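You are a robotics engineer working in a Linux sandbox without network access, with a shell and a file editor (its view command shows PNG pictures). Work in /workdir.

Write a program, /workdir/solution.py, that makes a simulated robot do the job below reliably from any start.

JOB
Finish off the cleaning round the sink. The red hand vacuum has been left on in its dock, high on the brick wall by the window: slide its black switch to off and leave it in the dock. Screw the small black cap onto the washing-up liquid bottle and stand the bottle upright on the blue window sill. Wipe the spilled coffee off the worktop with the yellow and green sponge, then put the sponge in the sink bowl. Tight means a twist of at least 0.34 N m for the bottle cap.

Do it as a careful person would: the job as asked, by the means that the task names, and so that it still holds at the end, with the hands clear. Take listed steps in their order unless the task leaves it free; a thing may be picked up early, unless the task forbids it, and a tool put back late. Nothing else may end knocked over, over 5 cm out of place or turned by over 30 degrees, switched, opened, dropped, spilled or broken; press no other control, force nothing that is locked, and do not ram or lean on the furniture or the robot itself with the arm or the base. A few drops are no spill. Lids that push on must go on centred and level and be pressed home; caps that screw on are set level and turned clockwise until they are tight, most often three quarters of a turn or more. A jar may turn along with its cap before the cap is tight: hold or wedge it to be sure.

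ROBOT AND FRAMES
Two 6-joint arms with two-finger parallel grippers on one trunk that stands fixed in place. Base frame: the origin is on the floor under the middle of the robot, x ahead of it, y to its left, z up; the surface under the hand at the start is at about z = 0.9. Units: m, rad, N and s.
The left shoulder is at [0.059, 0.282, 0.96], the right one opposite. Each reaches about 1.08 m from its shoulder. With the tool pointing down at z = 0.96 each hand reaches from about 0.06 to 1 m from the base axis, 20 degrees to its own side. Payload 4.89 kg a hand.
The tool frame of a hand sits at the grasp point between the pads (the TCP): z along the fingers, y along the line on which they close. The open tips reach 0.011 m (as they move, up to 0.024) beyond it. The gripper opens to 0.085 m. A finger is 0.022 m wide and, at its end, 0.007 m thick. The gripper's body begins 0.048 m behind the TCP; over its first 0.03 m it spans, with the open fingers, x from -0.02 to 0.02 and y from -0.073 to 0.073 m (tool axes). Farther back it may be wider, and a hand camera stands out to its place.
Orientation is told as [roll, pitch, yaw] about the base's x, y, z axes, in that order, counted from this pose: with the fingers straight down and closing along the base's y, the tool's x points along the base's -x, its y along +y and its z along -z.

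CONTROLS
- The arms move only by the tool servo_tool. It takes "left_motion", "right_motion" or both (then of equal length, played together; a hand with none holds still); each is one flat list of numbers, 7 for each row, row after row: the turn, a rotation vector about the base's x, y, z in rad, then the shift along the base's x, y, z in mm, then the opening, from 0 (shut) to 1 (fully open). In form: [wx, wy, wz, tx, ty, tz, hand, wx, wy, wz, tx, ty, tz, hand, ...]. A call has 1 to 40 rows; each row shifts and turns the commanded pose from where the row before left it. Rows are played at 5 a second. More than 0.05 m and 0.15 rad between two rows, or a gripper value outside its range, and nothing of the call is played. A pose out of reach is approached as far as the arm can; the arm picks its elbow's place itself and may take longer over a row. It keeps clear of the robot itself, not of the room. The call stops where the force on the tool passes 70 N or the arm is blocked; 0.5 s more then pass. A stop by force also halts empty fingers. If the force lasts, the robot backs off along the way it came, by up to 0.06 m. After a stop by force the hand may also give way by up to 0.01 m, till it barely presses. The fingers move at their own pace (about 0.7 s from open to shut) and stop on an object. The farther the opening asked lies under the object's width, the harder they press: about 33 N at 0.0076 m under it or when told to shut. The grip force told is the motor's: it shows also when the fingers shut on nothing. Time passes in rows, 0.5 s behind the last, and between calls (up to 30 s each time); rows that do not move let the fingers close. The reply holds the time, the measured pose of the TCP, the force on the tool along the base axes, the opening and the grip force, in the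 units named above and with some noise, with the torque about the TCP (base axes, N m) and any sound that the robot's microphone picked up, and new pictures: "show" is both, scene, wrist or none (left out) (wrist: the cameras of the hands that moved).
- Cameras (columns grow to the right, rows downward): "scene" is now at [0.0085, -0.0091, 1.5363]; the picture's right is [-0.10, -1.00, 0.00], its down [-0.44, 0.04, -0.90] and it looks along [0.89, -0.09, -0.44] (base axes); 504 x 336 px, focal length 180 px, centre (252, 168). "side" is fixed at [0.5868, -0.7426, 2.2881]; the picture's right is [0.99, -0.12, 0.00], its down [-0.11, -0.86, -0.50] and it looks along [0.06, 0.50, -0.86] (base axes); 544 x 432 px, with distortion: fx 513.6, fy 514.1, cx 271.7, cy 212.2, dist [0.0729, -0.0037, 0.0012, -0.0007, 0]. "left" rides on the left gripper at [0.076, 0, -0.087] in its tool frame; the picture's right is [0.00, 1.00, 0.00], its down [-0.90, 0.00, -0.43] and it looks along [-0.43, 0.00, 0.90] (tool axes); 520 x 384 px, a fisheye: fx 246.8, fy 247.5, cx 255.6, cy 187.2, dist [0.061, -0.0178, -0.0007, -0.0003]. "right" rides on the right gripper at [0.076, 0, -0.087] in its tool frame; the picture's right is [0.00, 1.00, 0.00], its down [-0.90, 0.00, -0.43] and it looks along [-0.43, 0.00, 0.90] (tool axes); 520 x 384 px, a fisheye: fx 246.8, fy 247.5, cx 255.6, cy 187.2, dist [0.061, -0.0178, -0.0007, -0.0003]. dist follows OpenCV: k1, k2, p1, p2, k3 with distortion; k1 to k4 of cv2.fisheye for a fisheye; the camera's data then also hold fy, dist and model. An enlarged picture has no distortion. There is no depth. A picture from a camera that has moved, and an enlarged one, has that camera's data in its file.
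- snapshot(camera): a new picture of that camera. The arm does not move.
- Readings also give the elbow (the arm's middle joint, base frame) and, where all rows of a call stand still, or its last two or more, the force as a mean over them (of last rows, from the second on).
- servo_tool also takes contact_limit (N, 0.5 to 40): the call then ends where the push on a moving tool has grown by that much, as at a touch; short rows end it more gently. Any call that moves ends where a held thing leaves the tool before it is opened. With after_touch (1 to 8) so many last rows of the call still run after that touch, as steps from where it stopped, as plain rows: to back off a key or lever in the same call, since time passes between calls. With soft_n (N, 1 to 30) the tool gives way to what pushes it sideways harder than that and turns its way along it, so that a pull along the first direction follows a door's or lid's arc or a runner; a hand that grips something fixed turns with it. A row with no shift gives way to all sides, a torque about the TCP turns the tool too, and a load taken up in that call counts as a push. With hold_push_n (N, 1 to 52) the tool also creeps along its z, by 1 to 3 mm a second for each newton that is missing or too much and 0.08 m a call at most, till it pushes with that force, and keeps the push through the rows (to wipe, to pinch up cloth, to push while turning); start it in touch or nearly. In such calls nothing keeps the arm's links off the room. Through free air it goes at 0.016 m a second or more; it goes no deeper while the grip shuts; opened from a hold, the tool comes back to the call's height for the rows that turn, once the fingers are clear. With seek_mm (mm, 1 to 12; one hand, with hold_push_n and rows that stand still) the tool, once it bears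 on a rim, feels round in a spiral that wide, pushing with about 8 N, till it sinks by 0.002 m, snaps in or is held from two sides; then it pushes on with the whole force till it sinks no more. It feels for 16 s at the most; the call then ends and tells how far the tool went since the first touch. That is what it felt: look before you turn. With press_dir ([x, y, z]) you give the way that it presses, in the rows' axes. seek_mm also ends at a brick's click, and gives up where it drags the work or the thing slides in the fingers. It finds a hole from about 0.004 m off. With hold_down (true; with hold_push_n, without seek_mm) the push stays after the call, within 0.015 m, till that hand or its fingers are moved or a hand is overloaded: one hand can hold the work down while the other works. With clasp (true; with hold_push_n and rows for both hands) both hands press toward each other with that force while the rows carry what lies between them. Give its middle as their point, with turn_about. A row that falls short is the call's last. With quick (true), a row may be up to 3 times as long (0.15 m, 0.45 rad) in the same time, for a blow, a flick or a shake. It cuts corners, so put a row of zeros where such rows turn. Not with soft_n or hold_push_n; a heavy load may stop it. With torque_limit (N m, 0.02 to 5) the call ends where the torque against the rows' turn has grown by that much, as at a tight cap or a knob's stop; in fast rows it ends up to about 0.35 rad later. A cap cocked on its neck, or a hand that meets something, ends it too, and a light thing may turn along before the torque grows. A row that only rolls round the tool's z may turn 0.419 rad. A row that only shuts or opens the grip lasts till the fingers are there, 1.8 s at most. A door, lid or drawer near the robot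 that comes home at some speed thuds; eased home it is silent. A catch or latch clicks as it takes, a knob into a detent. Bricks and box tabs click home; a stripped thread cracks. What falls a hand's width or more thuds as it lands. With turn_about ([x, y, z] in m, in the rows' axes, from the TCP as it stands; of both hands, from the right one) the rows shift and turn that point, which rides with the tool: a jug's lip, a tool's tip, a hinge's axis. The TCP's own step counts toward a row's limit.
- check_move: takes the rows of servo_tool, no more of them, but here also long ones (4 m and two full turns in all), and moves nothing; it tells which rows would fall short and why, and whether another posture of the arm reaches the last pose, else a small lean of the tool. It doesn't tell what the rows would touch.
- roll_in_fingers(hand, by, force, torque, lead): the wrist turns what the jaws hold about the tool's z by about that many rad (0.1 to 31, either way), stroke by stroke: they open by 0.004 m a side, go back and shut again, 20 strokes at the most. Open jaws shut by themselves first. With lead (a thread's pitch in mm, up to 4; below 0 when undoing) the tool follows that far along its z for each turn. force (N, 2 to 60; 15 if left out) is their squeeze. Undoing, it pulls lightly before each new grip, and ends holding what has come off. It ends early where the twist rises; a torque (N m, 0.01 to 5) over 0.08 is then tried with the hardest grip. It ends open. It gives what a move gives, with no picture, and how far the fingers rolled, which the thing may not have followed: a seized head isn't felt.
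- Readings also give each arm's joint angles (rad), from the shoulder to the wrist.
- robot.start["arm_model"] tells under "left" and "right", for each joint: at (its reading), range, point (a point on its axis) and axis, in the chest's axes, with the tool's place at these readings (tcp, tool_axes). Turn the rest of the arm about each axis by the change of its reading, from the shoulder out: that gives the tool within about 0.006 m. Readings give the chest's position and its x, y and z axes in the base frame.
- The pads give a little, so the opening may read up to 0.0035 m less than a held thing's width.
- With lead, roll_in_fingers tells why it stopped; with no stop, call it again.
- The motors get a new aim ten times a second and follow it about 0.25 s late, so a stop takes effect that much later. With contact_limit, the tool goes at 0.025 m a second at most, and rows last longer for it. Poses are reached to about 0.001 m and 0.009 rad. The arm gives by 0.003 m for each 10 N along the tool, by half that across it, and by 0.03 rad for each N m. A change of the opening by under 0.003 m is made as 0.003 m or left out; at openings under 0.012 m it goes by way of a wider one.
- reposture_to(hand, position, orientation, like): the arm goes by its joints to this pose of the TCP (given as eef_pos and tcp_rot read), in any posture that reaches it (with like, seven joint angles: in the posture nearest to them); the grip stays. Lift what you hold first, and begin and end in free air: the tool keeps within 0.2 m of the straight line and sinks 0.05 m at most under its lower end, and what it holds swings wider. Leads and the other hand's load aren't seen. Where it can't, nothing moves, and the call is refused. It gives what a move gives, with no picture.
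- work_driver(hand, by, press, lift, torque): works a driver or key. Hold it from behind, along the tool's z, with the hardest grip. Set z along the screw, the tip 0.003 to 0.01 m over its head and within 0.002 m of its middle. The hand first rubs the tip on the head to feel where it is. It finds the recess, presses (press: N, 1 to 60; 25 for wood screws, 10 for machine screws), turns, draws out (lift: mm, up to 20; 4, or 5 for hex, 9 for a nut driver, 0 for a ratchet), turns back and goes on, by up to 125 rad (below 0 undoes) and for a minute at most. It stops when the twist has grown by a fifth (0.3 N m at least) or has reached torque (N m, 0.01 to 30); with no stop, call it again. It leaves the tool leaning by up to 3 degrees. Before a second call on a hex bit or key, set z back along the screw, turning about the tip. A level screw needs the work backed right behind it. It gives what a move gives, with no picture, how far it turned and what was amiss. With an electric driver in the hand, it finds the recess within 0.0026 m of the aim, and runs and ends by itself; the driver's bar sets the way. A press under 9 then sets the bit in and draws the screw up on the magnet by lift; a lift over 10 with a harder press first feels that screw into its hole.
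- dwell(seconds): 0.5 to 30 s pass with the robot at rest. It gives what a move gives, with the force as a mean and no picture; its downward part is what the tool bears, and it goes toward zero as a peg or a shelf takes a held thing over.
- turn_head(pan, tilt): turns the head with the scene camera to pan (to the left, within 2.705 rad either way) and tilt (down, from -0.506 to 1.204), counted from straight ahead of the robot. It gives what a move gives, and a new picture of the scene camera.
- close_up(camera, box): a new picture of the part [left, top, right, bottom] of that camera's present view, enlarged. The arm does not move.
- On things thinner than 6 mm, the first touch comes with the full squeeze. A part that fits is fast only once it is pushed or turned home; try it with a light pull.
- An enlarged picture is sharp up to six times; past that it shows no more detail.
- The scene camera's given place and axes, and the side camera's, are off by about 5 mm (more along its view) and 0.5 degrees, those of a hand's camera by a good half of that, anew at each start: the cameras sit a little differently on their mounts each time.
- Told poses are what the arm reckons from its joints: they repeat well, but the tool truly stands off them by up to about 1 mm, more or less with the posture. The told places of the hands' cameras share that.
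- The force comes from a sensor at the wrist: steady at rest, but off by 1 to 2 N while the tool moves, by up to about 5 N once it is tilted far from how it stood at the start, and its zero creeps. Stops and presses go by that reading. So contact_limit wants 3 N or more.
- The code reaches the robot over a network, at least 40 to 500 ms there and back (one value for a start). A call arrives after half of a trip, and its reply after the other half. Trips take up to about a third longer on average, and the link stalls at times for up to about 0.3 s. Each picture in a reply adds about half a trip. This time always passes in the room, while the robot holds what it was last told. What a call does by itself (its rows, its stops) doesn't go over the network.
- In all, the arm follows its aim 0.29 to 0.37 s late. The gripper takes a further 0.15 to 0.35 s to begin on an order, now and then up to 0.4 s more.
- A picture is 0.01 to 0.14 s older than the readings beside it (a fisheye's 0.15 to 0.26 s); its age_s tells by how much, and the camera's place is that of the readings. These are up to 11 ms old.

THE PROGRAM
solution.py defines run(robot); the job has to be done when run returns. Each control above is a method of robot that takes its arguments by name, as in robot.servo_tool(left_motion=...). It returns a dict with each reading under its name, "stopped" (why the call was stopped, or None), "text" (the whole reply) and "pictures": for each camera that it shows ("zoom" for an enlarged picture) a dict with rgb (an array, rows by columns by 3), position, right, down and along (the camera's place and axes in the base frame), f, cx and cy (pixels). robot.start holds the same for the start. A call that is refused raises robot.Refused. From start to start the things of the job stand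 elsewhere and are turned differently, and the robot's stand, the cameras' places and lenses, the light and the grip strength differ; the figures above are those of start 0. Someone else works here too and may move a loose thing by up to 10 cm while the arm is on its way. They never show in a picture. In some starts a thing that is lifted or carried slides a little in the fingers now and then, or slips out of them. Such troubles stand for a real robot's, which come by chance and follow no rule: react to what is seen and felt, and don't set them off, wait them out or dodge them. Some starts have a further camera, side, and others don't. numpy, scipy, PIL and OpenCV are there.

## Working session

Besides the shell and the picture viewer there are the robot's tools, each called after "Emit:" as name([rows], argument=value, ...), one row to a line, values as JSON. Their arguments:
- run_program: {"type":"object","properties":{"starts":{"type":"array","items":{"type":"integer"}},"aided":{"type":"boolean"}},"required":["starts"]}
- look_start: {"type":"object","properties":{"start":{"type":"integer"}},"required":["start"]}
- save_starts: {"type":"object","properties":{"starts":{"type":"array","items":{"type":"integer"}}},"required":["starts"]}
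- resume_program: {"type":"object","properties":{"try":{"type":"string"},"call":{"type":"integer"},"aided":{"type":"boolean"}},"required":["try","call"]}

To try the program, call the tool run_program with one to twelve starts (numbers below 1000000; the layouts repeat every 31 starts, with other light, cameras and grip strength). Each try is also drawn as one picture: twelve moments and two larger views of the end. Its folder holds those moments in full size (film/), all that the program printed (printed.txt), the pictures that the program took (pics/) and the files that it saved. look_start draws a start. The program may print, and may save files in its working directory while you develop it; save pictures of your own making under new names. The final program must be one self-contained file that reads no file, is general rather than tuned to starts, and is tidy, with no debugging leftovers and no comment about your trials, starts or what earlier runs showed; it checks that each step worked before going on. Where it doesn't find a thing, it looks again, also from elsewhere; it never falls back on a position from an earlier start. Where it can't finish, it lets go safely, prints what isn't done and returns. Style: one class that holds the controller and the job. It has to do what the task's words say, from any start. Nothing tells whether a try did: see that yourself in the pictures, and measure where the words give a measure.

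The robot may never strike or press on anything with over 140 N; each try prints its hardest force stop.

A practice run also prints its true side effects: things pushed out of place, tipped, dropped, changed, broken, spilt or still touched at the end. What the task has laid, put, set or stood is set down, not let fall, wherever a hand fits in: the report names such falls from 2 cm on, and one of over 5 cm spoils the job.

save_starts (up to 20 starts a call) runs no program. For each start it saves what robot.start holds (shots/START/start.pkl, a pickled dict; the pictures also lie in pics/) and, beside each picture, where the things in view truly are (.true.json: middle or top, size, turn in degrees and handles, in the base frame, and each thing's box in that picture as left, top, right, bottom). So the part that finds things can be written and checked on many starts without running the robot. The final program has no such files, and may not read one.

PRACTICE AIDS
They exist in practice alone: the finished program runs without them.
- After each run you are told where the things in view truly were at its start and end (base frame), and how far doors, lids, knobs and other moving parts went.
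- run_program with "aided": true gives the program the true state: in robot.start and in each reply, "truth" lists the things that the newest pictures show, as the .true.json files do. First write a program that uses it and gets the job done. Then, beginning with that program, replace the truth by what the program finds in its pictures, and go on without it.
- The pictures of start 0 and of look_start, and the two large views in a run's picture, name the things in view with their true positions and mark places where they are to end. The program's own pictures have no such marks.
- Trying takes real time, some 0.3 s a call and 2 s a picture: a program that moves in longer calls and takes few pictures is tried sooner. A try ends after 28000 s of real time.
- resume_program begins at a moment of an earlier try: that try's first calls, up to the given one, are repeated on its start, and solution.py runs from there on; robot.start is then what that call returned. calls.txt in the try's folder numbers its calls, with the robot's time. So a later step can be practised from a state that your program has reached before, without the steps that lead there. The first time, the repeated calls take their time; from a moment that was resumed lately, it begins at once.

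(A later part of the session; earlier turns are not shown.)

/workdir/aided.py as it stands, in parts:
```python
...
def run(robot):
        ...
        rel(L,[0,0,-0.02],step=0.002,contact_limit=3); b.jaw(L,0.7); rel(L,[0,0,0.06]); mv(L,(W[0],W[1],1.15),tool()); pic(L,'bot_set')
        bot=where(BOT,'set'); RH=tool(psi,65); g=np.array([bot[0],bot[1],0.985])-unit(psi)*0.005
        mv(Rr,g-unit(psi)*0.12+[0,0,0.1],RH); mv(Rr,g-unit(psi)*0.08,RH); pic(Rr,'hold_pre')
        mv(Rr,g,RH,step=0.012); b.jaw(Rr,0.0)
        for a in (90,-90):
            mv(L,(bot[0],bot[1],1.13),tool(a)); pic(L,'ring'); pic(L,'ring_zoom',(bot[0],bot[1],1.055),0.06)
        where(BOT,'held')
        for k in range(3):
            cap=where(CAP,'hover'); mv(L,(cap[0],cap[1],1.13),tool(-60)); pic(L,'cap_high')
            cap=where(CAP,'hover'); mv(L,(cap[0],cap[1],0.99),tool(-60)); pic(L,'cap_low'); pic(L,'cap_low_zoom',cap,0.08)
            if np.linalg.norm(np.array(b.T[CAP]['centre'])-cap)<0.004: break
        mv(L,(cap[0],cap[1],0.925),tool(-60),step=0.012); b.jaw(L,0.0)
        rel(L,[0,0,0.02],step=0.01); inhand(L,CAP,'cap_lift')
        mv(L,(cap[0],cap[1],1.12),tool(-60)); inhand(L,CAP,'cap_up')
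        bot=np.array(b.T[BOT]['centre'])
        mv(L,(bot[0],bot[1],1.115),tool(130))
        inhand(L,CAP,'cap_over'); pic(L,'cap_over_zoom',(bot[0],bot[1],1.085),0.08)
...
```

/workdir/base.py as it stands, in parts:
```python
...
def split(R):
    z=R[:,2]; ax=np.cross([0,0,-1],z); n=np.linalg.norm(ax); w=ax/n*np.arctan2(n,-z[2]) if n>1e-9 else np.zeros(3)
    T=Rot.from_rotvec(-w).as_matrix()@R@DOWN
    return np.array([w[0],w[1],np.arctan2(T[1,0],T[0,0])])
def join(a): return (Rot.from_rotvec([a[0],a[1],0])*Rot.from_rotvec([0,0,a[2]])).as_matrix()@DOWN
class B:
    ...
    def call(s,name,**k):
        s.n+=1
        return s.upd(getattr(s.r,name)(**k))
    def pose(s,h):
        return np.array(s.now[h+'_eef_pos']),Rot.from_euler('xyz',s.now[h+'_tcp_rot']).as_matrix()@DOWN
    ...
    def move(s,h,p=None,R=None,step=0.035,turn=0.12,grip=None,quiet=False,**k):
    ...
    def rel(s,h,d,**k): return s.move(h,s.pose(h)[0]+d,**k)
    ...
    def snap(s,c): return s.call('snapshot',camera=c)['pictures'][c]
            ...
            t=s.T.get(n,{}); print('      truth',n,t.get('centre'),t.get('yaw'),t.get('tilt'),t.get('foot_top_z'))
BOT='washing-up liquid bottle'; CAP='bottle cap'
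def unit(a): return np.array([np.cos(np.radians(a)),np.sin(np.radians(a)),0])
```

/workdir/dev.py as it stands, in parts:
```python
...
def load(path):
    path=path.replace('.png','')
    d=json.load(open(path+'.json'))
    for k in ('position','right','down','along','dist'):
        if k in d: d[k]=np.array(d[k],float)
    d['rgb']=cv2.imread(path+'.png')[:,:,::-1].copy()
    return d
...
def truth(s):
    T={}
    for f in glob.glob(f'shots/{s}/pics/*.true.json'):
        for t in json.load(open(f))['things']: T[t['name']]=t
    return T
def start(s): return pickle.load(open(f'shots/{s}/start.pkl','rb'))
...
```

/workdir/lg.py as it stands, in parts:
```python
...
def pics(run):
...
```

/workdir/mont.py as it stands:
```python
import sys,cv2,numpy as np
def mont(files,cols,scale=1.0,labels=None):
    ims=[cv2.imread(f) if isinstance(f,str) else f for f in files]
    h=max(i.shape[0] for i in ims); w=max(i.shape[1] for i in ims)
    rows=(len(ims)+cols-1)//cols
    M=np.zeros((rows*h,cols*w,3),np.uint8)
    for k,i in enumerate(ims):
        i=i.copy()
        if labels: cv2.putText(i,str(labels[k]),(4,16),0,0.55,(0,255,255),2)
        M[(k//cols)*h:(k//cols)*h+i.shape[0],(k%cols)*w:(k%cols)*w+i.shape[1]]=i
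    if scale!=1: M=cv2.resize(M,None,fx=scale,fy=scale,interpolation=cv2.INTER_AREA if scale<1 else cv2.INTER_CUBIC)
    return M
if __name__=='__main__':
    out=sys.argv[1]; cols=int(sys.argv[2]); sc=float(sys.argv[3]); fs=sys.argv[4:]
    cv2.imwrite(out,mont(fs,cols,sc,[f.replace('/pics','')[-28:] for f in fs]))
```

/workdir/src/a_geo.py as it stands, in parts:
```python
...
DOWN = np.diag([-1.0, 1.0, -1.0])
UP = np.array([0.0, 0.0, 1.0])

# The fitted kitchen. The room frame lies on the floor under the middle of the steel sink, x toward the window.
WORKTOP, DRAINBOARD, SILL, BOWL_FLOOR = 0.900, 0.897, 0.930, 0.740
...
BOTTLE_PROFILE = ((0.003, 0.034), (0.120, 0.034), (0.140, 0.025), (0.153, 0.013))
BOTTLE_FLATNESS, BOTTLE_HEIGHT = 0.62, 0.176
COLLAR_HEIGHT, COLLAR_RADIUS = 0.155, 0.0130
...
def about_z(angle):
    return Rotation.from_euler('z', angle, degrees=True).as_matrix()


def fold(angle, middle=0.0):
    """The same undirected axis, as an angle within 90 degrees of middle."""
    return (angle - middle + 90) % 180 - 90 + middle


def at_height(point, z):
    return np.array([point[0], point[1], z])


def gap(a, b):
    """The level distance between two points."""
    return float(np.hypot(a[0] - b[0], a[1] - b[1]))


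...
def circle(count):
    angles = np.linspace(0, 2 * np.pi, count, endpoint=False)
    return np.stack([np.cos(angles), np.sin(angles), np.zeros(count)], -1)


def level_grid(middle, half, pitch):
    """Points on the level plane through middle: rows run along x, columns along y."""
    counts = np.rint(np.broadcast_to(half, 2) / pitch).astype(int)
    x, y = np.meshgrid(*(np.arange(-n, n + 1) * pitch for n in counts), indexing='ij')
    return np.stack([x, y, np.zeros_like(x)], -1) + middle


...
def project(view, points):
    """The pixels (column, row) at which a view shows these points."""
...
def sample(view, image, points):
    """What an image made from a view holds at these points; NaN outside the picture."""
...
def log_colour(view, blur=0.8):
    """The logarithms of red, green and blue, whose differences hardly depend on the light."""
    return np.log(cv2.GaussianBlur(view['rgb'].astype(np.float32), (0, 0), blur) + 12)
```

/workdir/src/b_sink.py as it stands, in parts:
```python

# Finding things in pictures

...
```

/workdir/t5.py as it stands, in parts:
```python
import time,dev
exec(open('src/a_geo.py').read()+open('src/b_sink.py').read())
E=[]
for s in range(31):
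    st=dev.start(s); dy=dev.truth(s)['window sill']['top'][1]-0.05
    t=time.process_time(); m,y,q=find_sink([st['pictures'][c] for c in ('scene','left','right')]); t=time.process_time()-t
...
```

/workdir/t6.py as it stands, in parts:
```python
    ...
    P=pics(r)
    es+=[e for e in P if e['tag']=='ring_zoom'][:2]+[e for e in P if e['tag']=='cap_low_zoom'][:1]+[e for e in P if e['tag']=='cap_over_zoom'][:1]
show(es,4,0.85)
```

View /workdir/v/a.png

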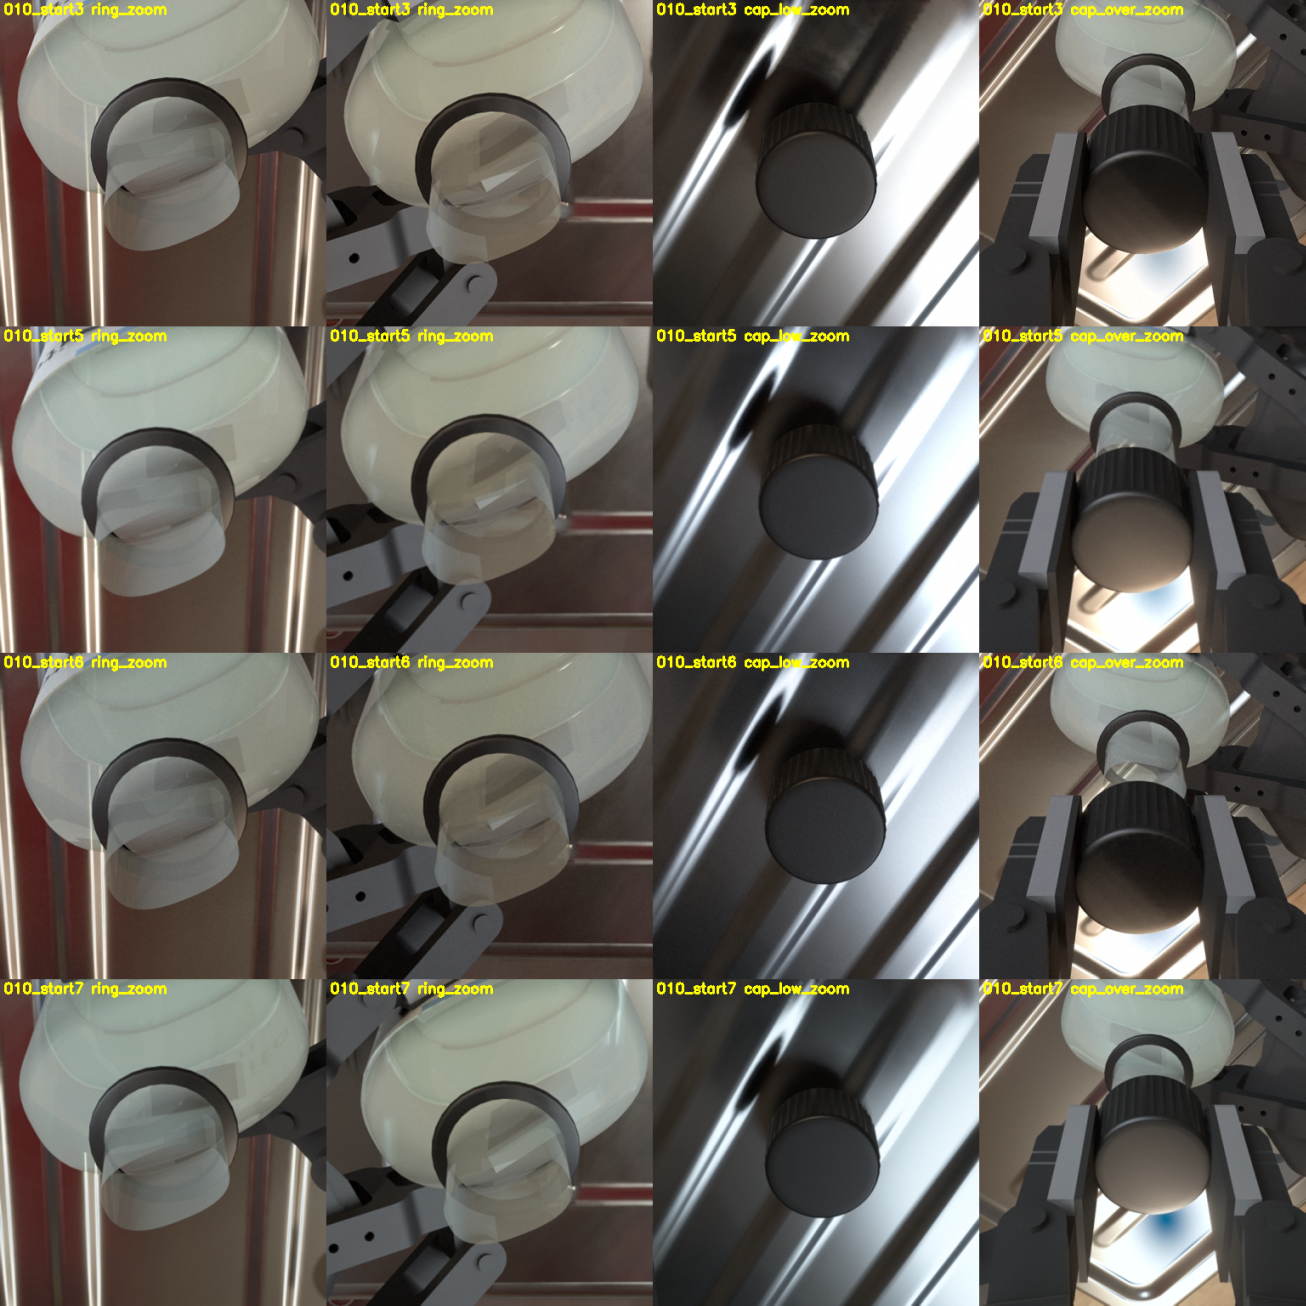

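```bash
cd /workdir && cat > src/c_bottle.py <<'E'


def shifted(image, offset):
    """The image as read from this many cells further on."""
    return cv2.warpAffine(image, np.float32([[1, 0, offset[1]], [0, 1, offset[0]]]), image.shape[::-1],
                          flags=cv2.INTER_LINEAR | cv2.WARP_INVERSE_MAP, borderMode=cv2.BORDER_REPLICATE)


def peaks(score, count, spacing):
    """The cells of the highest local maxima."""
    tops = np.argwhere(score >= cv2.dilate(score, np.ones((spacing, spacing), np.uint8)))
    return [tuple(cell) for cell in tops[np.argsort(-score[tuple(tops.T)])[:count]]]


def find_collars(view, middle, half, pitch, count):
    """Likely places of the bottle's dark collar at the height of middle, each with its contrast."""
    grid = level_grid(middle, half + 0.02, pitch)
    light = sample(view, log_colour(view, 0.5).mean(-1), grid)
    toward = view['position'] - middle
    width = 0.0028 + 0.6 * np.linalg.norm(toward) / view['f']
    total, weights = 0, 0
    for way in circle(36):
        inner, ring, outer = (shifted(light, way * (COLLAR_RADIUS + step) / pitch) for step in (-width, 0, width))
        weight = 1.0 if way @ toward > -0.3 * np.hypot(*toward[:2]) else 0.3
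        total = total + weight * np.nan_to_num(np.tanh((np.minimum(inner, outer) - ring) / 0.4))
        weights += weight
    score = cv2.GaussianBlur(total / weights, (0, 0), 0.0005 / pitch)
    score[np.abs(grid - middle)[..., :2].max(-1) > half] = -1
    return [(grid[cell], float(score[cell])) for cell in peaks(score, count, int(0.015 / pitch))]


def outline_contrast(view, images, points, band):
    """How much higher each image is just inside the convex outline of the points than just outside, along that outline."""
    hull = cv2.convexHull(project(view, points).astype(np.float32))[:, 0]
    hull = np.vstack([hull, hull[:1]])
    run = np.r_[0, np.cumsum(np.linalg.norm(np.diff(hull, axis=0), axis=1))]
    edge = np.stack([np.interp(np.linspace(0, run[-1], 100, endpoint=False), run, hull[:, k]) for k in (0, 1)], -1)
    normal = (np.roll(edge, -1, 0) - np.roll(edge, 1, 0))[:, ::-1] * [1, -1]
    normal /= np.linalg.norm(normal, axis=1, keepdims=True) + 1e-9
    pixels = np.array([edge - band * normal, edge + band * normal], np.float32)
    inside, outside = cv2.remap(images, pixels[..., 0], pixels[..., 1], cv2.INTER_LINEAR, borderValue=(np.nan,) * 4)
    return np.nan_to_num(inside - outside)


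def bottle_points(foot, yaw):
    """Points on the bottle's oval body."""
    oval = circle(24) * [1, BOTTLE_FLATNESS, 0] @ about_z(yaw).T
    return np.vstack([foot + oval * half + height * UP for height, half in BOTTLE_PROFILE])


def fit_bottle(view, foot):
    """The heading of the long side of a bottle standing at foot, and how well its pale green outline fits there."""
    colour = log_colour(view)
    images = np.dstack([colour @ np.float32([-0.6, 1, -0.4]), colour.mean(-1)])
    per_mm = view['f'] / np.linalg.norm(view['position'] - foot - 0.1 * UP) / 1000
    yaws = np.arange(0, 180, 5)
    scores = []
    for yaw in yaws:
        points = bottle_points(foot, yaw)
        green = outline_contrast(view, images, points, 1.5 + 3 * per_mm)[:, 0]
        light = outline_contrast(view, images, points, 1 + per_mm)[:, 1]
        scores.append((np.tanh(green / 0.05).mean(), np.tanh(np.abs(light) / 0.2).mean()))
    scores = np.array(scores)
    best = np.argmax(scores @ [1, 0.5])
    return float(yaws[best]), float(scores[best, 0])


def find_bottle(view, foot, half):
    """The open bottle standing within half of foot, as its foot, heading and score; None if it isn't seen."""
    found = []
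    for collar, contrast in find_collars(view, foot + COLLAR_HEIGHT * UP, half, 0.001, 6):
        place = at_height(collar, foot[2])
        yaw, fit = fit_bottle(view, place)
        found.append((min(contrast, 0.5) + fit, place, yaw, contrast, fit))
    return sorted(found, key=lambda f: -f[0])
E
cat > t7.py <<'E'
import time,dev,lg,glob
exec(open('src/a_geo.py').read()+open('src/b_sink.py').read()+open('src/c_bottle.py').read())
B='washing-up liquid bottle'
def rep(name,p,t,mid,half):
    t0=time.process_time(); f=find_bottle(p,mid,half); t0=time.process_time()-t0
    e=(f[0][1]-t['centre'])[:2]*1000; o=[g for g in f[1:] if gap(g[1],f[0][1])>0.03]
    print(name,'err',e.round(1),'yaw',fold(f[0][2]-t['yaw']),'ring %.2f fit %.2f'%f[0][3:],'| next %.2f %.2f'%(o[0][3:] if o else (0,0)),'%.1fs'%t0,'BAD' if np.abs(e).max()>12 else '')
for s in range(31):
    T=dev.truth(s); dy=T['window sill']['top'][1]-0.05
    rep(f'start{s}',dev.start(s)['pictures']['left'],T[B],np.array([0.62,0.25+dy,0.897]),0.27)
E
python3 t7.py
```

```text
start0 err [-3.  2.] yaw -4.0 ring 0.29 fit 0.68 | next 0.34 0.16 0.5s 
start1 err [ 2. -2.] yaw 1.0 ring 0.50 fit 0.66 | next 0.40 0.16 0.4s 
start2 err [-2.  1.] yaw -6.0 ring 0.26 fit 0.66 | next 0.31 0.13 0.5s 
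start3 err [ 1. -2.] yaw 1.0 ring 0.68 fit 0.58 | next 0.39 0.19 0.5s 
start4 err [7. 0.] yaw -2.0 ring 0.28 fit 0.58 | next 0.29 0.15 0.5s 
start5 err [2. 0.] yaw -6.0 ring 0.63 fit 0.37 | next 0.34 0.14 0.5s 
start6 err [0. 0.] yaw 4.0 ring 0.61 fit 0.59 | next 0.29 0.15 0.5s 
start7 err [ 0. -2.] yaw 5.0 ring 0.44 fit 0.66 | next 0.31 0.16 0.5s 
start8 err [0. 0.] yaw -5.0 ring 0.45 fit 0.66 | next 0.32 0.08 0.5s 
start9 err [-1.  3.] yaw 2.0 ring 0.71 fit 0.65 | next 0.35 0.10 0.5s 
start10 err [-2. -1.] yaw -13.0 ring 0.58 fit 0.43 | next 0.31 0.31 0.5s 
start11 err [  1. -10.] yaw 1.0 ring 0.31 fit 0.60 | next 0.28 0.11 0.5s 
start12 err [ 3. -5.] yaw -5.0 ring 0.35 fit 0.56 | next 0.33 0.16 0.5s 
start13 err [-1.  2.] yaw 2.0 ring 0.22 fit 0.62 | next 0.34 0.17 0.5s 
start14 err [-0.  1.] yaw 1.0 ring 0.75 fit 0.51 | next 0.36 0.19 0.5s 
start15 err [ 6. -4.] yaw 8.0 ring 0.69 fit 0.47 | next 0.29 0.13 0.4s 
start16 err [-4. -3.] yaw -2.0 ring 0.61 fit 0.56 | next 0.36 0.11 0.5s 
start17 err [1. 3.] yaw 0.0 ring 0.53 fit 0.61 | next 0.41 0.18 0.5s 
start18 err [7. 0.] yaw -1.0 ring 0.43 fit 0.62 | next 0.37 0.14 0.4s 
start19 err [-5.  0.] yaw -8.0 ring 0.65 fit 0.55 | next 0.36 0.15 0.5s 
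start20 err [-195. -190.] yaw 87.0 ring 0.30 fit 0.12 | next 0.28 0.09 0.4s BAD
start21 err [2. 0.] yaw 1.0 ring 0.48 fit 0.61 | next 0.34 0.12 0.4s 
start22 err [-5. -4.] yaw -7.0 ring 0.61 fit 0.51 | next 0.28 0.12 0.4s 
start23 err [-143.   27.] yaw -35.0 ring 0.33 fit 0.17 | next 0.27 0.12 0.4s BAD
start24 err [1. 1.] yaw -1.0 ring 0.25 fit 0.65 | next 0.39 0.18 0.5s 
start25 err [-5. -4.] yaw 1.0 ring 0.71 fit 0.60 | next 0.19 0.35 0.5s 
start26 err [0. 4.] yaw 7.0 ring 0.43 fit 0.47 | next 0.37 0.22 0.5s 
start27 err [-262.  -27.] yaw 50.0 ring 0.35 fit 0.16 | next 0.21 0.15 0.4s BAD
start28 err [ 2. -1.] yaw 0.0 ring 0.79 fit 0.66 | next 0.29 0.14 0.4s 
start29 err [1. 0.] yaw -1.0 ring 0.84 fit 0.70 | next 0.22 0.17 0.4s 
start30 err [-2. -2.] yaw -6.0 ring 0.68 fit 0.61 | next 0.40 0.15 0.5s 
```

```bash
cd /workdir && python3 - <<'E'
s=open('src/c_bottle.py').read()
a=s.index("def find_collars"); b=s.index("def outline_contrast")
s=s[:a]+'''def collar_contrast(view, grid):
    """For each point of a level grid, how much a dark ring like the bottle's collar lies round it."""
    pitch = grid[1, 0, 0] - grid[0, 0, 0]
    light = sample(view, log_colour(view, 0.5).mean(-1), grid)
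    toward = view['position'] - grid.mean((0, 1))
    width = 0.0028 + 0.6 * np.linalg.norm(toward) / view['f']
    total, weights = 0, 0
    for way in circle(36):
        inner, ring, outer = (shifted(light, way * (COLLAR_RADIUS + step) / pitch) for step in (-width, 0, width))
        weight = 1.0 if way @ toward > -0.3 * np.hypot(*toward[:2]) else 0.3
        total = total + weight * np.nan_to_num(np.tanh((np.minimum(inner, outer) - ring) / 0.4))
        weights += weight
    return cv2.GaussianBlur(total / weights, (0, 0), 0.0005 / pitch)


'''+s[b:]
a=s.index("def find_bottle")
s=s[:a]+'''def find_bottle(view, foot, half):
    """The open bottle standing within half of foot, as its foot, heading and score; None if it isn't seen."""
    grid = level_grid(foot + COLLAR_HEIGHT * UP, half + 0.02, 0.001)
    ring = collar_contrast(view, grid)
    green = log_colour(view) @ GREEN
    size = 0.02 * view['f'] / np.linalg.norm(view['position'] - foot - 0.1 * UP)
    green = np.tanh((green - cv2.GaussianBlur(green, (0, 0), 2.5 * size)) / 0.04)
    green = cv2.GaussianBlur(green, (0, 0), 0.5 * size)
    body = np.mean([np.nan_to_num(sample(view, green, grid - drop * UP)) for drop in (0.03, 0.07, 0.11)], 0)
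    found = []
    for cell in peaks(ring + body, 5, 15):
        place = at_height(grid[cell], foot[2])
        yaw, fit = fit_bottle(view, place)
        found.append((min(ring[cell], 0.5) + fit, place, yaw, ring[cell], fit))
    return sorted(found, key=lambda f: -f[0])
'''
s=s.replace("colour @ np.float32([-0.6, 1, -0.4])","colour @ GREEN")
open('src/c_bottle.py','w').write(s)
g=open('src/a_geo.py').read()
g=g.replace("UP = np.array([0.0, 0.0, 1.0])\n","UP = np.array([0.0, 0.0, 1.0])\nGREEN = np.float32([-0.6, 1.0, -0.4])\n")
open('src/a_geo.py','w').write(g)
E
cat >> t7.py <<'E'
for r in sorted(glob.glob('runs/009*')+glob.glob('runs/010*')):
    for e in lg.pics(r):
        if e['tag'] in ('bot_hover','bot_pre','bot_set','hold_pre','drain_head'):
            t=e['truth'][B]; c=np.array(t['centre']); c[2]=0.897
            rep(r[5:]+' '+e['tag'],dev.load(e['file']),t,c+[0.03,-0.02,0],0.12)
E
python3 t7.py | awk '{printf "%s\n",$0}' | cut -c1-100
```

```text
start0 err [-3.  2.] yaw -4.0 ring 0.29 fit 0.68 | next 0.06 0.27 0.5s 
start1 err [ 2. -2.] yaw 1.0 ring 0.50 fit 0.66 | next 0.06 0.29 0.6s 
start2 err [-2.  1.] yaw -6.0 ring 0.26 fit 0.66 | next 0.00 0.24 0.6s 
start3 err [ 1. -2.] yaw 1.0 ring 0.68 fit 0.58 | next 0.01 0.24 0.6s 
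start4 err [7. 0.] yaw -2.0 ring 0.28 fit 0.58 | next -0.02 0.48 0.6s 
start5 err [2. 0.] yaw -6.0 ring 0.63 fit 0.37 | next 0.04 0.26 0.6s 
start6 err [0. 0.] yaw 4.0 ring 0.61 fit 0.59 | next -0.02 0.25 0.6s 
start7 err [ 0. -2.] yaw 5.0 ring 0.44 fit 0.66 | next 0.05 0.28 0.6s 
start8 err [0. 0.] yaw -5.0 ring 0.45 fit 0.66 | next 0.03 0.30 0.6s 
start9 err [-1.  3.] yaw 2.0 ring 0.71 fit 0.65 | next 0.04 0.27 0.6s 
start10 err [-2. -1.] yaw -13.0 ring 0.58 fit 0.43 | next 0.06 0.26 0.5s 
start11 err [  1. -10.] yaw 1.0 ring 0.31 fit 0.60 | next 0.00 0.25 0.6s 
start12 err [ 3. -5.] yaw -5.0 ring 0.35 fit 0.56 | next 0.04 0.28 0.6s 
start13 err [-1.  2.] yaw 2.0 ring 0.22 fit 0.62 | next 0.05 0.29 0.6s 
start14 err [-0.  1.] yaw 1.0 ring 0.75 fit 0.51 | next 0.07 0.30 0.6s 
start15 err [ 6. -4.] yaw 8.0 ring 0.69 fit 0.47 | next 0.03 0.32 0.6s 
start16 err [-4. -3.] yaw -2.0 ring 0.61 fit 0.56 | next 0.04 0.25 0.6s 
start17 err [1. 3.] yaw 0.0 ring 0.53 fit 0.61 | next 0.08 0.26 0.5s 
start18 err [7. 0.] yaw -1.0 ring 0.43 fit 0.62 | next 0.03 0.27 0.6s 
start19 err [-5.  0.] yaw -8.0 ring 0.65 fit 0.55 | next 0.07 0.27 0.6s 
start20 err [-366.  153.] yaw -38.0 ring 0.05 fit 0.26 | next 0.00 0.23 0.6s BAD
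start21 err [2. 0.] yaw 1.0 ring 0.48 fit 0.61 | next 0.04 0.26 0.6s 
start22 err [-5. -4.] yaw -7.0 ring 0.61 fit 0.51 | next 0.04 0.26 0.6s 
start23 err [-315.  368.] yaw 15.0 ring 0.05 fit 0.30 | next 0.01 0.24 0.6s BAD
start24 err [1. 1.] yaw -1.0 ring 0.25 fit 0.65 | next 0.05 0.26 0.7s 
start25 err [-5. -4.] yaw 1.0 ring 0.71 fit 0.60 | next 0.06 0.29 0.5s 
start26 err [0. 4.] yaw 7.0 ring 0.43 fit 0.47 | next 0.05 0.28 0.5s 
start27 err [-329.  339.] yaw -45.0 ring 0.04 fit 0.28 | next 0.01 0.20 0.6s BAD
start28 err [ 2. -1.] yaw 0.0 ring 0.79 fit 0.66 | next 0.00 0.25 0.6s 
start29 err [1. 0.] yaw -1.0 ring 0.84 fit 0.70 | next 0.00 0.55 0.7s 
start30 err [-3. -2.] yaw -6.0 ring 0.68 fit 0.61 | next 0.04 0.29 0.7s 
009_start1 bot_hover err [3. 0.] yaw 1.0 ring 0.40 fit 0.62 | next 0.14 0.06 0.2s 
009_start1 bot_pre err [ 3. -1.] yaw 11.0 ring 0.31 fit 0.64 | next -0.04 0.27 0.2s 
009_start1 bot_set err [ 2. -1.] yaw 2.0 ring 0.76 fit 0.50 | next 0.00 0.00 0.2s 
009_start1 hold_pre err [ 0. -2.] yaw 17.0 ring 0.41 fit 0.46 | next 0.01 0.59 0.2s 
009_start2 bot_hover err [-1.  2.] yaw -1.0 ring 0.79 fit 0.58 | next 0.00 0.00 0.2s 
009_start2 bot_pre err [-1.  3.] yaw -1.0 ring 0.59 fit 0.61 | next 0.03 0.32 0.2s 
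009_start2 bot_set err [-2.  1.] yaw 4.0 ring 0.72 fit 0.42 | next 0.12 0.18 0.2s 
009_start2 hold_pre err [6. 2.] yaw -6.0 ring 0.28 fit 0.56 | next 0.01 0.57 0.2s 
009_start4 bot_hover err [5. 1.] yaw -7.0 ring 0.41 fit 0.68 | next 0.10 0.28 0.2s 
009_start4 bot_pre err [7. 1.] yaw -7.0 ring 0.14 fit 0.68 | next -0.03 0.43 0.2s 
009_start4 bot_set err [4. 0.] yaw -5.0 ring 0.81 fit 0.57 | next 0.00 0.00 0.2s 
009_start4 hold_pre err [-1.  3.] yaw 0.0 ring 0.35 fit 0.61 | next -0.01 0.42 0.2s 
010_start3 drain_head err [19.  4.] yaw -9.0 ring 0.69 fit 0.67 | next -0.02 0.39 0.2s BAD
010_start3 bot_hover err [-1. -1.] yaw 1.0 ring 0.55 fit 0.66 | next -0.01 0.30 0.2s 
010_start3 bot_pre err [ 0. -1.] yaw 1.0 ring 0.52 fit 0.57 | next 0.09 0.16 0.2s 
010_start3 bot_set err [-1. -1.] yaw 10.0 ring 0.76 fit 0.49 | next 0.06 0.15 0.2s 
010_start3 hold_pre err [ 3. -2.] yaw 0.0 ring 0.39 fit 0.45 | next 0.01 0.53 0.2s 
010_start5 drain_head err [5. 6.] yaw 4.0 ring 0.28 fit 0.62 | next 0.04 0.22 0.2s 
010_start5 bot_hover err [3. 2.] yaw -1.0 ring 0.57 fit 0.44 | next 0.04 0.36 0.2s 
010_start5 bot_pre err [4. 1.] yaw -16.0 ring 0.43 fit 0.45 | next 0.03 0.28 0.2s 
010_start5 bot_set err [2. 1.] yaw 5.0 ring 0.72 fit 0.55 | next 0.15 0.12 0.2s 
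010_start5 hold_pre err [-2. -4.] yaw 10.0 ring 0.20 fit 0.49 | next 0.02 0.58 0.2s 
010_start6 drain_head err [-2. 13.] yaw 9.0 ring 0.51 fit 0.49 | next -0.02 0.40 0.2s BAD
010_start6 bot_hover err [-1.  2.] yaw 4.0 ring 0.62 fit 0.57 | next -0.01 0.27 0.2s 
010_start6 bot_pre err [1. 2.] yaw 9.0 ring 0.10 fit 0.67 | next -0.03 0.34 0.2s 
010_start6 bot_set err [0. 1.] yaw -1.0 ring 0.80 fit 0.51 | next 0.05 0.16 0.2s 
010_start6 hold_pre err [5. 0.] yaw -6.0 ring 0.40 fit 0.51 | next 0.03 0.51 0.2s 
010_start7 drain_head err [ -5. -14.] yaw 5.0 ring 0.82 fit 0.69 | next 0.06 0.37 0.2s BAD
010_start7 bot_hover err [4. 1.] yaw 10.0 ring 0.40 fit 0.55 | next 0.04 0.29 0.2s 
010_start7 bot_pre err [3. 0.] yaw 5.0 ring 0.46 fit 0.62 | next 0.01 0.49 0.2s 
010_start7 bot_set err [2. 1.] yaw -10.0 ring 0.70 fit 0.60 | next 0.00 0.00 0.2s 
010_start7 hold_pre err [0. 1.] yaw -5.0 ring 0.35 fit 0.66 | next 0.06 0.30 0.2s 
010_start8 drain_head err [7. 7.] yaw 5.0 ring 0.75 fit 0.50 | next -0.01 0.21 0.2s 
010_start8 bot_hover err [1. 0.] yaw 5.0 ring 0.77 fit 0.60 | next 0.02 0.35 0.2s 
010_start8 bot_pre err [1. 0.] yaw -5.0 ring 0.47 fit 0.64 | next 0.05 0.40 0.2s 
010_start8 bot_set err [0. 1.] yaw -2.0 ring 0.65 fit 0.60 | next 0.06 0.15 0.2s 
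010_start8 hold_pre err [-5. -3.] yaw -2.0 ring 0.45 fit 0.54 | next 0.01 0.54 0.2s 
010_start9 drain_head err [ 6. 11.] yaw -3.0 ring 0.35 fit 0.83 | next 0.00 0.39 0.2s 
010_start9 bot_hover err [-1.  3.] yaw -8.0 ring 0.50 fit 0.56 | next 0.02 0.48 0.2s 
010_start9 bot_pre err [0. 1.] yaw -13.0 ring 0.35 fit 0.55 | next 0.02 0.39 0.2s 
010_start9 bot_set err [-1.  3.] yaw 5.0 ring 0.65 fit 0.58 | next 0.15 0.16 0.2s 
010_start9 hold_pre err [-3. -5.] yaw -5.0 ring 0.29 fit 0.53 | next 0.02 0.52 0.2s 
```

```bash
cd /workdir && sed -n 68,76p runs/010_start3/calls.txt | cut -c1-140; cat > exp.py <<'E'
def run(robot):
    b=B(robot); L='left'; b.snap(L)
    def off(): b.snap(L); return ((np.array(b.T[CAP]['centre'])-b.T[BOT]['centre'])*1000).round(0), b.T[CAP]['tilt']
    p0,R=b.pose(L); print(off())
    p0=p0-np.r_[off()[0][:2]/1000,0]; p0[2]=1.104
    for d in ((0,0),(1,0),(2,0),(3,0),(4,0),(6,0),(0,2),(0,3),(0,-3),(-3,0)):
        b.move(L,p0+np.r_[d,0]/1000,R,quiet=True); f0=np.array(b.now['left_contact_force']); o=off()
        b.rel(L,[0,0,-0.03],step=0.001,contact_limit=4,quiet=True)
        print(d,o,'z',b.now['left_eef_pos'][2],'F',(b.now['left_contact_force']-f0).round(1),off())
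        b.rel(L,[0,0,0.02],quiet=True)
    b.move(L,p0+[0.004,0,0],R,quiet=True); b.rel(L,[0,0,-0.03],step=0.001,contact_limit=4,quiet=True)
    r=b.call('servo_tool',left_motion=[0]*7*3,hold_push_n=8,seek_mm=6); b.rep(L,'seek'); print(off())
E
cat base.py exp.py > solution.py
```

```text
68 90.0 s snapshot
69 96.4 s servo_tool
70 96.5 s snapshot
71 96.8 s close_up
72 97.8 s servo_tool
73 104.4 s servo_tool
74 106.2 s servo_tool
75 108.0 s servo_tool
76 109.7 s servo_tool
```

Emit:
resume_program(try="010_start3", call=70, aided=true)

```text
start 3: the program ran to its end; ended at 157 s after 57 calls; force stops 0; side effects: washing up liquid is still touched; washing up liquid/cap is still touched; sponge was laid on the spill, not wiped over it; picture: runs/011_start3/film.png
truly, at the start (base frame, m): vacuum switch middle [0.809, -0.492, 1.683], slid to 0.009 (shut 0.0, open 0.009); washing-up liquid bottle middle [0.625, 0.288, 0.985], turned 24.0 degrees; window sill top [0.974, 0.0, 0.93], turned -90.0 degrees; sponge middle [0.763, -0.46, 0.916]; sink bowl top [0.631, -0.171, 0.74], turned -90.0 degrees; bottle cap middle [0.53, 0.29, 0.907], turned -90.0 degrees; roll of freezer bags middle [0.743, 0.503, 1.255], turned -90.0 degrees; roll of bin bags middle [0.743, 0.552, 1.257], turned -90.0 degrees; ice cube bag box middle [0.742, 0.552, 1.295], turned 0.0 degrees; tap spout middle [0.762, -0.017, 1.148], turned to 0.0 degrees (shut -15.0, open 95.0); washing soda box middle [0.685, 0.634, 1.298], turned -90.0 degrees; waste knob middle [0.468, 0.029, 0.908], turned to -0.0 degrees (shut 0.0, open 70.0); tap lever middle [0.784, -0.057, 1.012], turned to 0.0 degrees (shut 0.0, open 30.0); soap pump middle [0.896, 0.446, 1.134], slid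 to -0.0 (shut 0.0, open 0.013); pack of sponge cloths middle [0.747, 0.561, 1.483], turned -90.0 degrees; right stop valve middle [0.845, 0.534, 1.064], turned to 360.0 degrees (shut 0.0, open 360.0)
truly, at the end (base frame, m): vacuum switch middle [0.809, -0.492, 1.674], slid to -0.0 (shut 0.0, open 0.009); washing-up liquid bottle middle [0.621, 0.139, 0.986], turned 25.0 degrees; window sill top [0.974, 0.0, 0.93], turned -90.0 degrees; sponge middle [0.763, -0.46, 0.916]; sink bowl top [0.631, -0.171, 0.74], turned -90.0 degrees; bottle cap middle [0.622, 0.139, 1.07], turned 100.0 degrees; waste knob middle [0.468, 0.029, 0.908], turned to -0.0 degrees (shut 0.0, open 70.0); tap spout middle [0.762, -0.017, 1.148], turned to 0.0 degrees (shut -15.0, open 95.0); tap temperature collar middle [0.784, -0.04, 0.963], turned to -0.0 degrees (shut -30.0, open 45.0); tap lever middle [0.784, -0.057, 1.012], turned to 0.0 degrees (shut 0.0, open 30.0); sink plug middle [0.531, -0.086, 0.752], turned -90.0 degrees; waste pin middle [0.631, -0.171, 0.734], slid to -0.0 (shut 0.0, open 0.011); soap pump middle [0.896, 0.446, 1.134], slid to -0.0 (shut 0.0, open 0.013); hand soap bottle middle [0.9, 0.443, 1.044], turned -74.0 degrees; roll of freezer bags middle [0.743, 0.503, 1.255], turned -90.0 degrees; balm lid middle [0.9, 0.447, 0.965], turned -70.0 degrees
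truly, parts that move: vacuum switch slides from 0 (shut) to 9 (open) mm: 9 at the start, -0 to 9 on the way, -0 at the end; tap spout turns from -15 (shut) to 95 (open) degrees: 0 at the start, 0 to 0 on the way, 0 at the end; waste knob turns from 0 (shut) to 70 (open) degrees: -0 at the start, -0 to -0 on the way, -0 at the end; tap lever turns from 0 (shut) to 30 (open) degrees: 0 at the start, 0 to 0 on the way, 0 at the end; soap pump slides from 0 (shut) to 13 (open) mm: -0 at the start, -0 to -0 on the way, -0 at the end; right stop valve turns from 0 (shut) to 360 (open) degrees: 360 at the start, 360 to 360 on the way, 360 at the end; tap temperature collar turns from -30 (shut) to 45 (open) degrees: -0 at the start, -0 to -0 on the way, -0 at the end; waste pin slides from 0 (shut) to 11 (open) mm: -0 at the start, -0 to -0 on the way, -0 at the end
(array([  2.,   0., 110.]), 0)
(0, 0) (array([ -1.,   0., 101.]), 0) z 1.0876 F [ 0.1 -0.6  0. ] (array([-1.,  0., 84.]), 0)
(1, 0) (array([  0.,  -1., 100.]), 0) z 1.0875 F [1.1 0.3 0.6] (array([ 0.,  0., 84.]), 0)
(2, 0) (array([  2.,   1., 100.]), 0) z 1.1012 F [ 0.2 -0.7  1.2] (array([ 2.,  1., 98.]), 0)
(3, 0) (array([  2.,   0., 101.]), 0) z 1.1013 F [0.  0.7 0.5] (array([ 2.,  0., 98.]), 0)
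(4, 0) (array([  4.,   1., 101.]), 0) z 1.1014 F [ 0.5 -0.1  0.3] (array([ 4.,  1., 98.]), 0)
(6, 0) (array([  6.,   0., 101.]), 0) z 1.1013 F [ 0.4 -0.1 -0.1] (array([ 6.,  0., 98.]), 0)
(0, 2) (array([  0.,   3., 100.]), 0) z 1.1012 F [0.3 0.5 1.2] (array([ 0.,  2., 98.]), 0)
(0, 3) (array([  0.,   3., 100.]), 1) z 1.1011 F [ 0.3 -0.1  0.1] (array([ 0.,  3., 98.]), 1)
(0, -3) (array([ -1.,  -4., 101.]), 0) z 1.1013 F [-0.2  0.1  1.3] (array([ 0., -3., 98.]), 0)
(-3, 0) (array([ -3.,   1., 101.]), 0) z 1.101 F [0.3 0.5 0.8] (array([-3.,  0., 98.]), 0)
#56 t=156.4 seek left p [0.6218, 0.139, 1.0877] F [-0.7, -0.3, 0.9] T [0.0, -0.09, -0.01] w 0.0281 g 40.0 q6 2.513 STOP
      ['the left tool went since the first touch: [-0.0026, 0.0005, -0.0135]', 'stopped in row 3 (left hand): it sank and bears again, or is held from two sides; the commanded pose is now the measured one']
(array([ 1.,  0., 84.]), 0)
```

```bash
cd /workdir && cat > src/d_cap.py <<'E'


def find_cap(view, foot, half):
    """The black cap standing within half of foot, as its foot and score; None if it isn't seen."""
    pitch = 0.001
    grid = level_grid(foot, half + 0.025, pitch)
    colour = log_colour(view, 0.6)
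    light = colour.mean(-1)
    low, top = sample(view, light, grid), sample(view, light, grid + CAP_HEIGHT * UP)
    toward = view['position'] - foot
    step = 0.001 + 1.2 * np.linalg.norm(toward) / view['f']
    disc = cv2.getStructuringElement(cv2.MORPH_ELLIPSE, (2 * int((CAP_RADIUS - step) / pitch) + 1,) * 2)
    weights = disc.astype(np.float32) / disc.sum()
    face = np.nan_to_num(top, nan=5.5)
    mean = cv2.filter2D(face, -1, weights)
    spread = np.sqrt(np.maximum(cv2.filter2D((face - 4) ** 2, -1, weights) - (mean - 4) ** 2, 0))
    tint = np.nan_to_num(sample(view, colour[..., 0] - colour[..., 2], grid + CAP_HEIGHT * UP), nan=1)
    tint = cv2.filter2D(tint, -1, weights)
    edge = 0
    ways = circle(32)
    for way in ways:
        outer, inner = (way * (CAP_RADIUS + s) / pitch for s in (step, -step))
        outside = np.maximum(shifted(low, outer), shifted(top, outer))
        edge = edge + np.nan_to_num(np.tanh((outside - shifted(top, inner)) / 0.3)) / len(ways)
    dark = mean - np.percentile(light, 70)
    score = edge - 1.5 * spread - 0.5 * np.maximum(dark + 0.7, 0) - np.maximum(np.abs(tint) - 0.2, 0)
    return [(grid[c], score[c], edge[c], spread[c], dark[c], tint[c]) for c in peaks(score.astype(np.float32), 3, 41)]
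E
cat > t8.py <<'E'
import time,dev,lg,glob
exec(''.join(open(f).read() for f in sorted(glob.glob('src/[a-d]_*.py'))))
C='bottle cap'
def rep(name,p,t,mid,half):
    t0=time.process_time(); f=find_cap(p,mid,half); t0=time.process_time()-t0
    e=(f[0][0]-t['centre'])[:2]*1000
    print(name,e.round(0),'s %.2f e %.2f sp %.2f d %.2f t %.2f'%f[0][1:],'| s %.2f e %.2f sp %.2f d %.2f t %.2f'%f[1][1:],'BAD' if np.abs(e).max()>12 else '')
for s in range(0,31,2):
    T=dev.truth(s); dy=T['window sill']['top'][1]-0.05
    rep(f'start{s}',dev.start(s)['pictures']['left'],T[C],np.array([0.6,0.25+dy,0.897]),0.25)
for r in sorted(glob.glob('runs/010*')):
    for e in lg.pics(r):
        if e['tag'] in ('cap_high','cap_low','cap_low_zoom','bot_set','drain_head'):
            t=e['truth'][C]; c=np.array(t['centre']); c[2]=0.897
            rep(r[9:]+' '+e['tag'],dev.load(e['file']),t,c+[0.01,-0.01,0],0.15)
E
python3 t8.py
```

```text
start0 [288.  80.] s 0.78 e 0.92 sp 0.07 d -0.78 t 0.24 | s 0.74 e 0.80 sp 0.04 d -0.77 t 0.14 BAD
start2 [ 341. -303.] s 0.83 e 0.88 sp 0.03 d -1.64 t 0.17 | s 0.81 e 0.89 sp 0.06 d -0.71 t 0.12 BAD
start4 [300.  84.] s 0.81 e 0.89 sp 0.06 d -0.71 t 0.16 | s 0.76 e 0.88 sp 0.05 d -0.61 t 0.11 BAD
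start6 [294.  81.] s 0.81 e 0.89 sp 0.06 d -0.75 t 0.17 | s 0.80 e 0.88 sp 0.06 d -0.73 t 0.09 BAD
start8 [ 345. -363.] s 0.89 e 0.96 sp 0.05 d -1.58 t 0.18 | s 0.86 e 0.91 sp 0.03 d -0.71 t 0.15 BAD
start10 [-4.  3.] s 0.78 e 0.84 sp 0.04 d -0.72 t 0.07 | s 0.78 e 0.90 sp 0.07 d -0.67 t 0.20 
start12 [296.  74.] s 0.81 e 0.90 sp 0.06 d -0.69 t 0.21 | s 0.77 e 0.83 sp 0.04 d -0.74 t 0.13 BAD
start14 [0. 1.] s 0.87 e 0.93 sp 0.04 d -0.73 t 0.09 | s 0.86 e 0.93 sp 0.04 d -0.71 t 0.14 
start16 [-7. -1.] s 0.82 e 0.89 sp 0.04 d -0.75 t 0.07 | s 0.82 e 0.91 sp 0.06 d -0.74 t 0.18 
start18 [302.  83.] s 0.87 e 0.92 sp 0.04 d -0.75 t 0.15 | s 0.78 e 0.84 sp 0.04 d -0.73 t 0.09 BAD
start20 [-3. -0.] s 0.73 e 0.79 sp 0.04 d -0.72 t 0.19 | s 0.70 e 0.81 sp 0.07 d -0.93 t 0.15 
start22 [-6. -2.] s 0.84 e 0.91 sp 0.04 d -0.76 t 0.11 | s 0.77 e 0.91 sp 0.07 d -0.63 t 0.20 
start24 [296.  81.] s 0.79 e 0.91 sp 0.05 d -0.73 t 0.24 | s 0.72 e 0.78 sp 0.04 d -0.75 t 0.11 BAD
start26 [289.  79.] s 0.86 e 0.93 sp 0.04 d -0.75 t 0.17 | s 0.74 e 0.80 sp 0.05 d -0.73 t 0.06 BAD
start28 [-3.  0.] s 0.80 e 0.94 sp 0.05 d -0.56 t 0.07 | s 0.74 e 0.88 sp 0.06 d -0.59 t 0.12 
start30 [-6. -1.] s 0.82 e 0.89 sp 0.05 d -0.82 t 0.19 | s 0.77 e 0.92 sp 0.05 d -0.78 t 0.28 
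start3 drain_head [165. -17.] s 0.79 e 0.89 sp 0.07 d -0.94 t 0.07 | s 0.75 e 0.91 sp 0.11 d -1.88 t 0.18 BAD
start3 bot_set [-2. -2.] s 0.64 e 0.70 sp 0.03 d -0.75 t 0.21 | s 0.35 e 0.62 sp 0.05 d -0.83 t 0.40 
start3 cap_high [-4.  2.] s 0.73 e 0.88 sp 0.06 d -0.59 t 0.11 | s 0.69 e 0.76 sp 0.05 d -0.78 t 0.05 
start3 cap_low [ 181. -175.] s 0.76 e 0.99 sp 0.02 d -1.38 t 0.39 | s 0.63 e 0.79 sp 0.11 d -1.13 t 0.01 BAD
start3 cap_low_zoom [0. 0.] s 0.35 e 0.59 sp 0.15 d -0.88 t 0.09 | s 0.34 e 0.56 sp 0.15 d -0.96 t 0.17 
start5 drain_head [-22.  -6.] s 0.74 e 0.91 sp 0.10 d -1.81 t 0.23 | s 0.73 e 0.92 sp 0.12 d -0.69 t -0.12 BAD
start5 bot_set [1. 0.] s 0.73 e 0.78 sp 0.03 d -0.78 t 0.16 | s 0.44 e 0.77 sp 0.08 d -0.62 t 0.38 
start5 cap_high [-3.  3.] s 0.78 e 0.91 sp 0.05 d -0.62 t 0.05 | s 0.67 e 0.74 sp 0.04 d -0.81 t 0.02 
start5 cap_low [ 158. -167.] s 0.78 e 0.99 sp 0.02 d -1.31 t 0.38 | s 0.77 e 0.88 sp 0.07 d -1.09 t -0.00 BAD
start5 cap_low_zoom [0. 1.] s 0.43 e 0.63 sp 0.14 d -0.80 t -0.04 | s 0.40 e 0.59 sp 0.13 d -0.92 t 0.06 
start6 drain_head [176.   2.] s 0.71 e 0.82 sp 0.08 d -0.99 t 0.15 | s 0.70 e 0.82 sp 0.08 d -0.97 t 0.14 BAD
start6 bot_set [-1.  0.] s 0.70 e 0.75 sp 0.03 d -0.74 t 0.18 | s 0.47 e 0.72 sp 0.10 d -0.48 t 0.17 
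start6 cap_high [-1.  5.] s 0.79 e 0.90 sp 0.05 d -0.63 t 0.06 | s 0.76 e 0.93 sp 0.11 d -1.20 t 0.17 
start6 cap_low [ 145. -184.] s 0.76 e 1.00 sp 0.03 d -1.28 t 0.40 | s 0.75 e 0.91 sp 0.11 d -1.06 t 0.00 BAD
start6 cap_low_zoom [ -7. -36.] s 0.40 e 0.59 sp 0.12 d -0.87 t 0.05 | s 0.40 e 0.57 sp 0.11 d -0.73 t -0.04 BAD
start7 drain_head [-28. -24.] s 0.70 e 0.92 sp 0.12 d -1.69 t 0.25 | s 0.67 e 0.78 sp 0.07 d -0.88 t 0.17 BAD
start7 bot_set [ 6. -6.] s 0.52 e 0.65 sp 0.06 d -0.61 t 0.12 | s 0.47 e 0.74 sp 0.05 d -0.41 t 0.25 
start7 cap_high [  64. -185.] s 0.82 e 0.90 sp 0.05 d -1.18 t 0.10 | s 0.80 e 0.89 sp 0.04 d -0.64 t 0.04 BAD
start7 cap_low [ 136. -141.] s 0.83 e 0.98 sp 0.02 d -1.35 t 0.32 | s 0.83 e 0.99 sp 0.01 d -1.37 t 0.34 BAD
start7 cap_low_zoom [2. 0.] s 0.48 e 0.72 sp 0.16 d -0.76 t -0.04 | s 0.38 e 0.59 sp 0.14 d -0.83 t 0.03 
start8 drain_head [-20.  -3.] s 0.78 e 0.91 sp 0.09 d -1.75 t 0.19 | s 0.73 e 0.81 sp 0.06 d -0.80 t 0.15 BAD
start8 bot_set [ 0. -3.] s 0.80 e 0.86 sp 0.03 d -0.77 t 0.21 | s 0.39 e 0.74 sp 0.11 d -0.33 t 0.18 
start8 cap_high [-2.  2.] s 0.75 e 0.91 sp 0.05 d -0.55 t 0.10 | s 0.68 e 0.74 sp 0.03 d -0.80 t 0.06 
start8 cap_low [ 141. -154.] s 0.78 e 0.99 sp 0.02 d -1.40 t 0.37 | s 0.76 e 0.95 sp 0.13 d -1.07 t 0.01 BAD
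start8 cap_low_zoom [0. 1.] s 0.44 e 0.67 sp 0.15 d -0.83 t 0.02 | s 0.41 e 0.61 sp 0.14 d -0.95 t 0.09 
start9 drain_head [-19.  -1.] s 0.77 e 0.93 sp 0.10 d -1.81 t 0.20 | s 0.68 e 0.79 sp 0.07 d -0.90 t 0.17 BAD
start9 bot_set [-1.  2.] s 0.75 e 0.80 sp 0.03 d -0.80 t 0.17 | s 0.37 e 0.63 sp 0.06 d -0.80 t 0.36 
start9 cap_high [0. 3.] s 0.73 e 0.88 sp 0.05 d -0.54 t 0.09 | s 0.69 e 0.84 sp 0.10 d -1.13 t 0.14 
start9 cap_low [ 147. -161.] s 0.84 e 1.00 sp 0.03 d -1.30 t 0.31 | s 0.72 e 0.89 sp 0.11 d -0.93 t 0.02 BAD
start9 cap_low_zoom [1. 1.] s 0.42 e 0.61 sp 0.13 d -0.75 t -0.01 | s 0.40 e 0.60 sp 0.13 d -0.93 t 0.05 
```

```bash
cd /workdir && cat > t9.py <<'E'
import time,dev,lg,glob
from mont import mont
exec(''.join(open(f).read() for f in sorted(glob.glob('src/[a-d]_*.py'))))
C='bottle cap'; ims=[]
def w(p,c):
    g=level_grid(np.array([c[0],c[1],0.917]),0.05,0.0005)[::-1,::-1]
    return (np.nan_to_num(sample(p,p['rgb'].astype(np.float32),g)/255)**0.7*255).astype(np.uint8)[...,::-1]
for r in sorted(glob.glob('runs/010*'))[:4]:
    s=int(r.split('start')[1]); c=dev.truth(s)[C]['centre']; ims.append(w(dev.start(s)['pictures']['left'],c))
    for e in lg.pics(r):
        if e['tag'] in ('cap_high','cap_low','cap_low_zoom','bot_set','drain_head','ring'): ims.append(w(dev.load(e['file']),c))
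cv2.imwrite('v/a.png',mont(ims,8,0.95))
E
python3 t9.py
```

```text
(no output)
```

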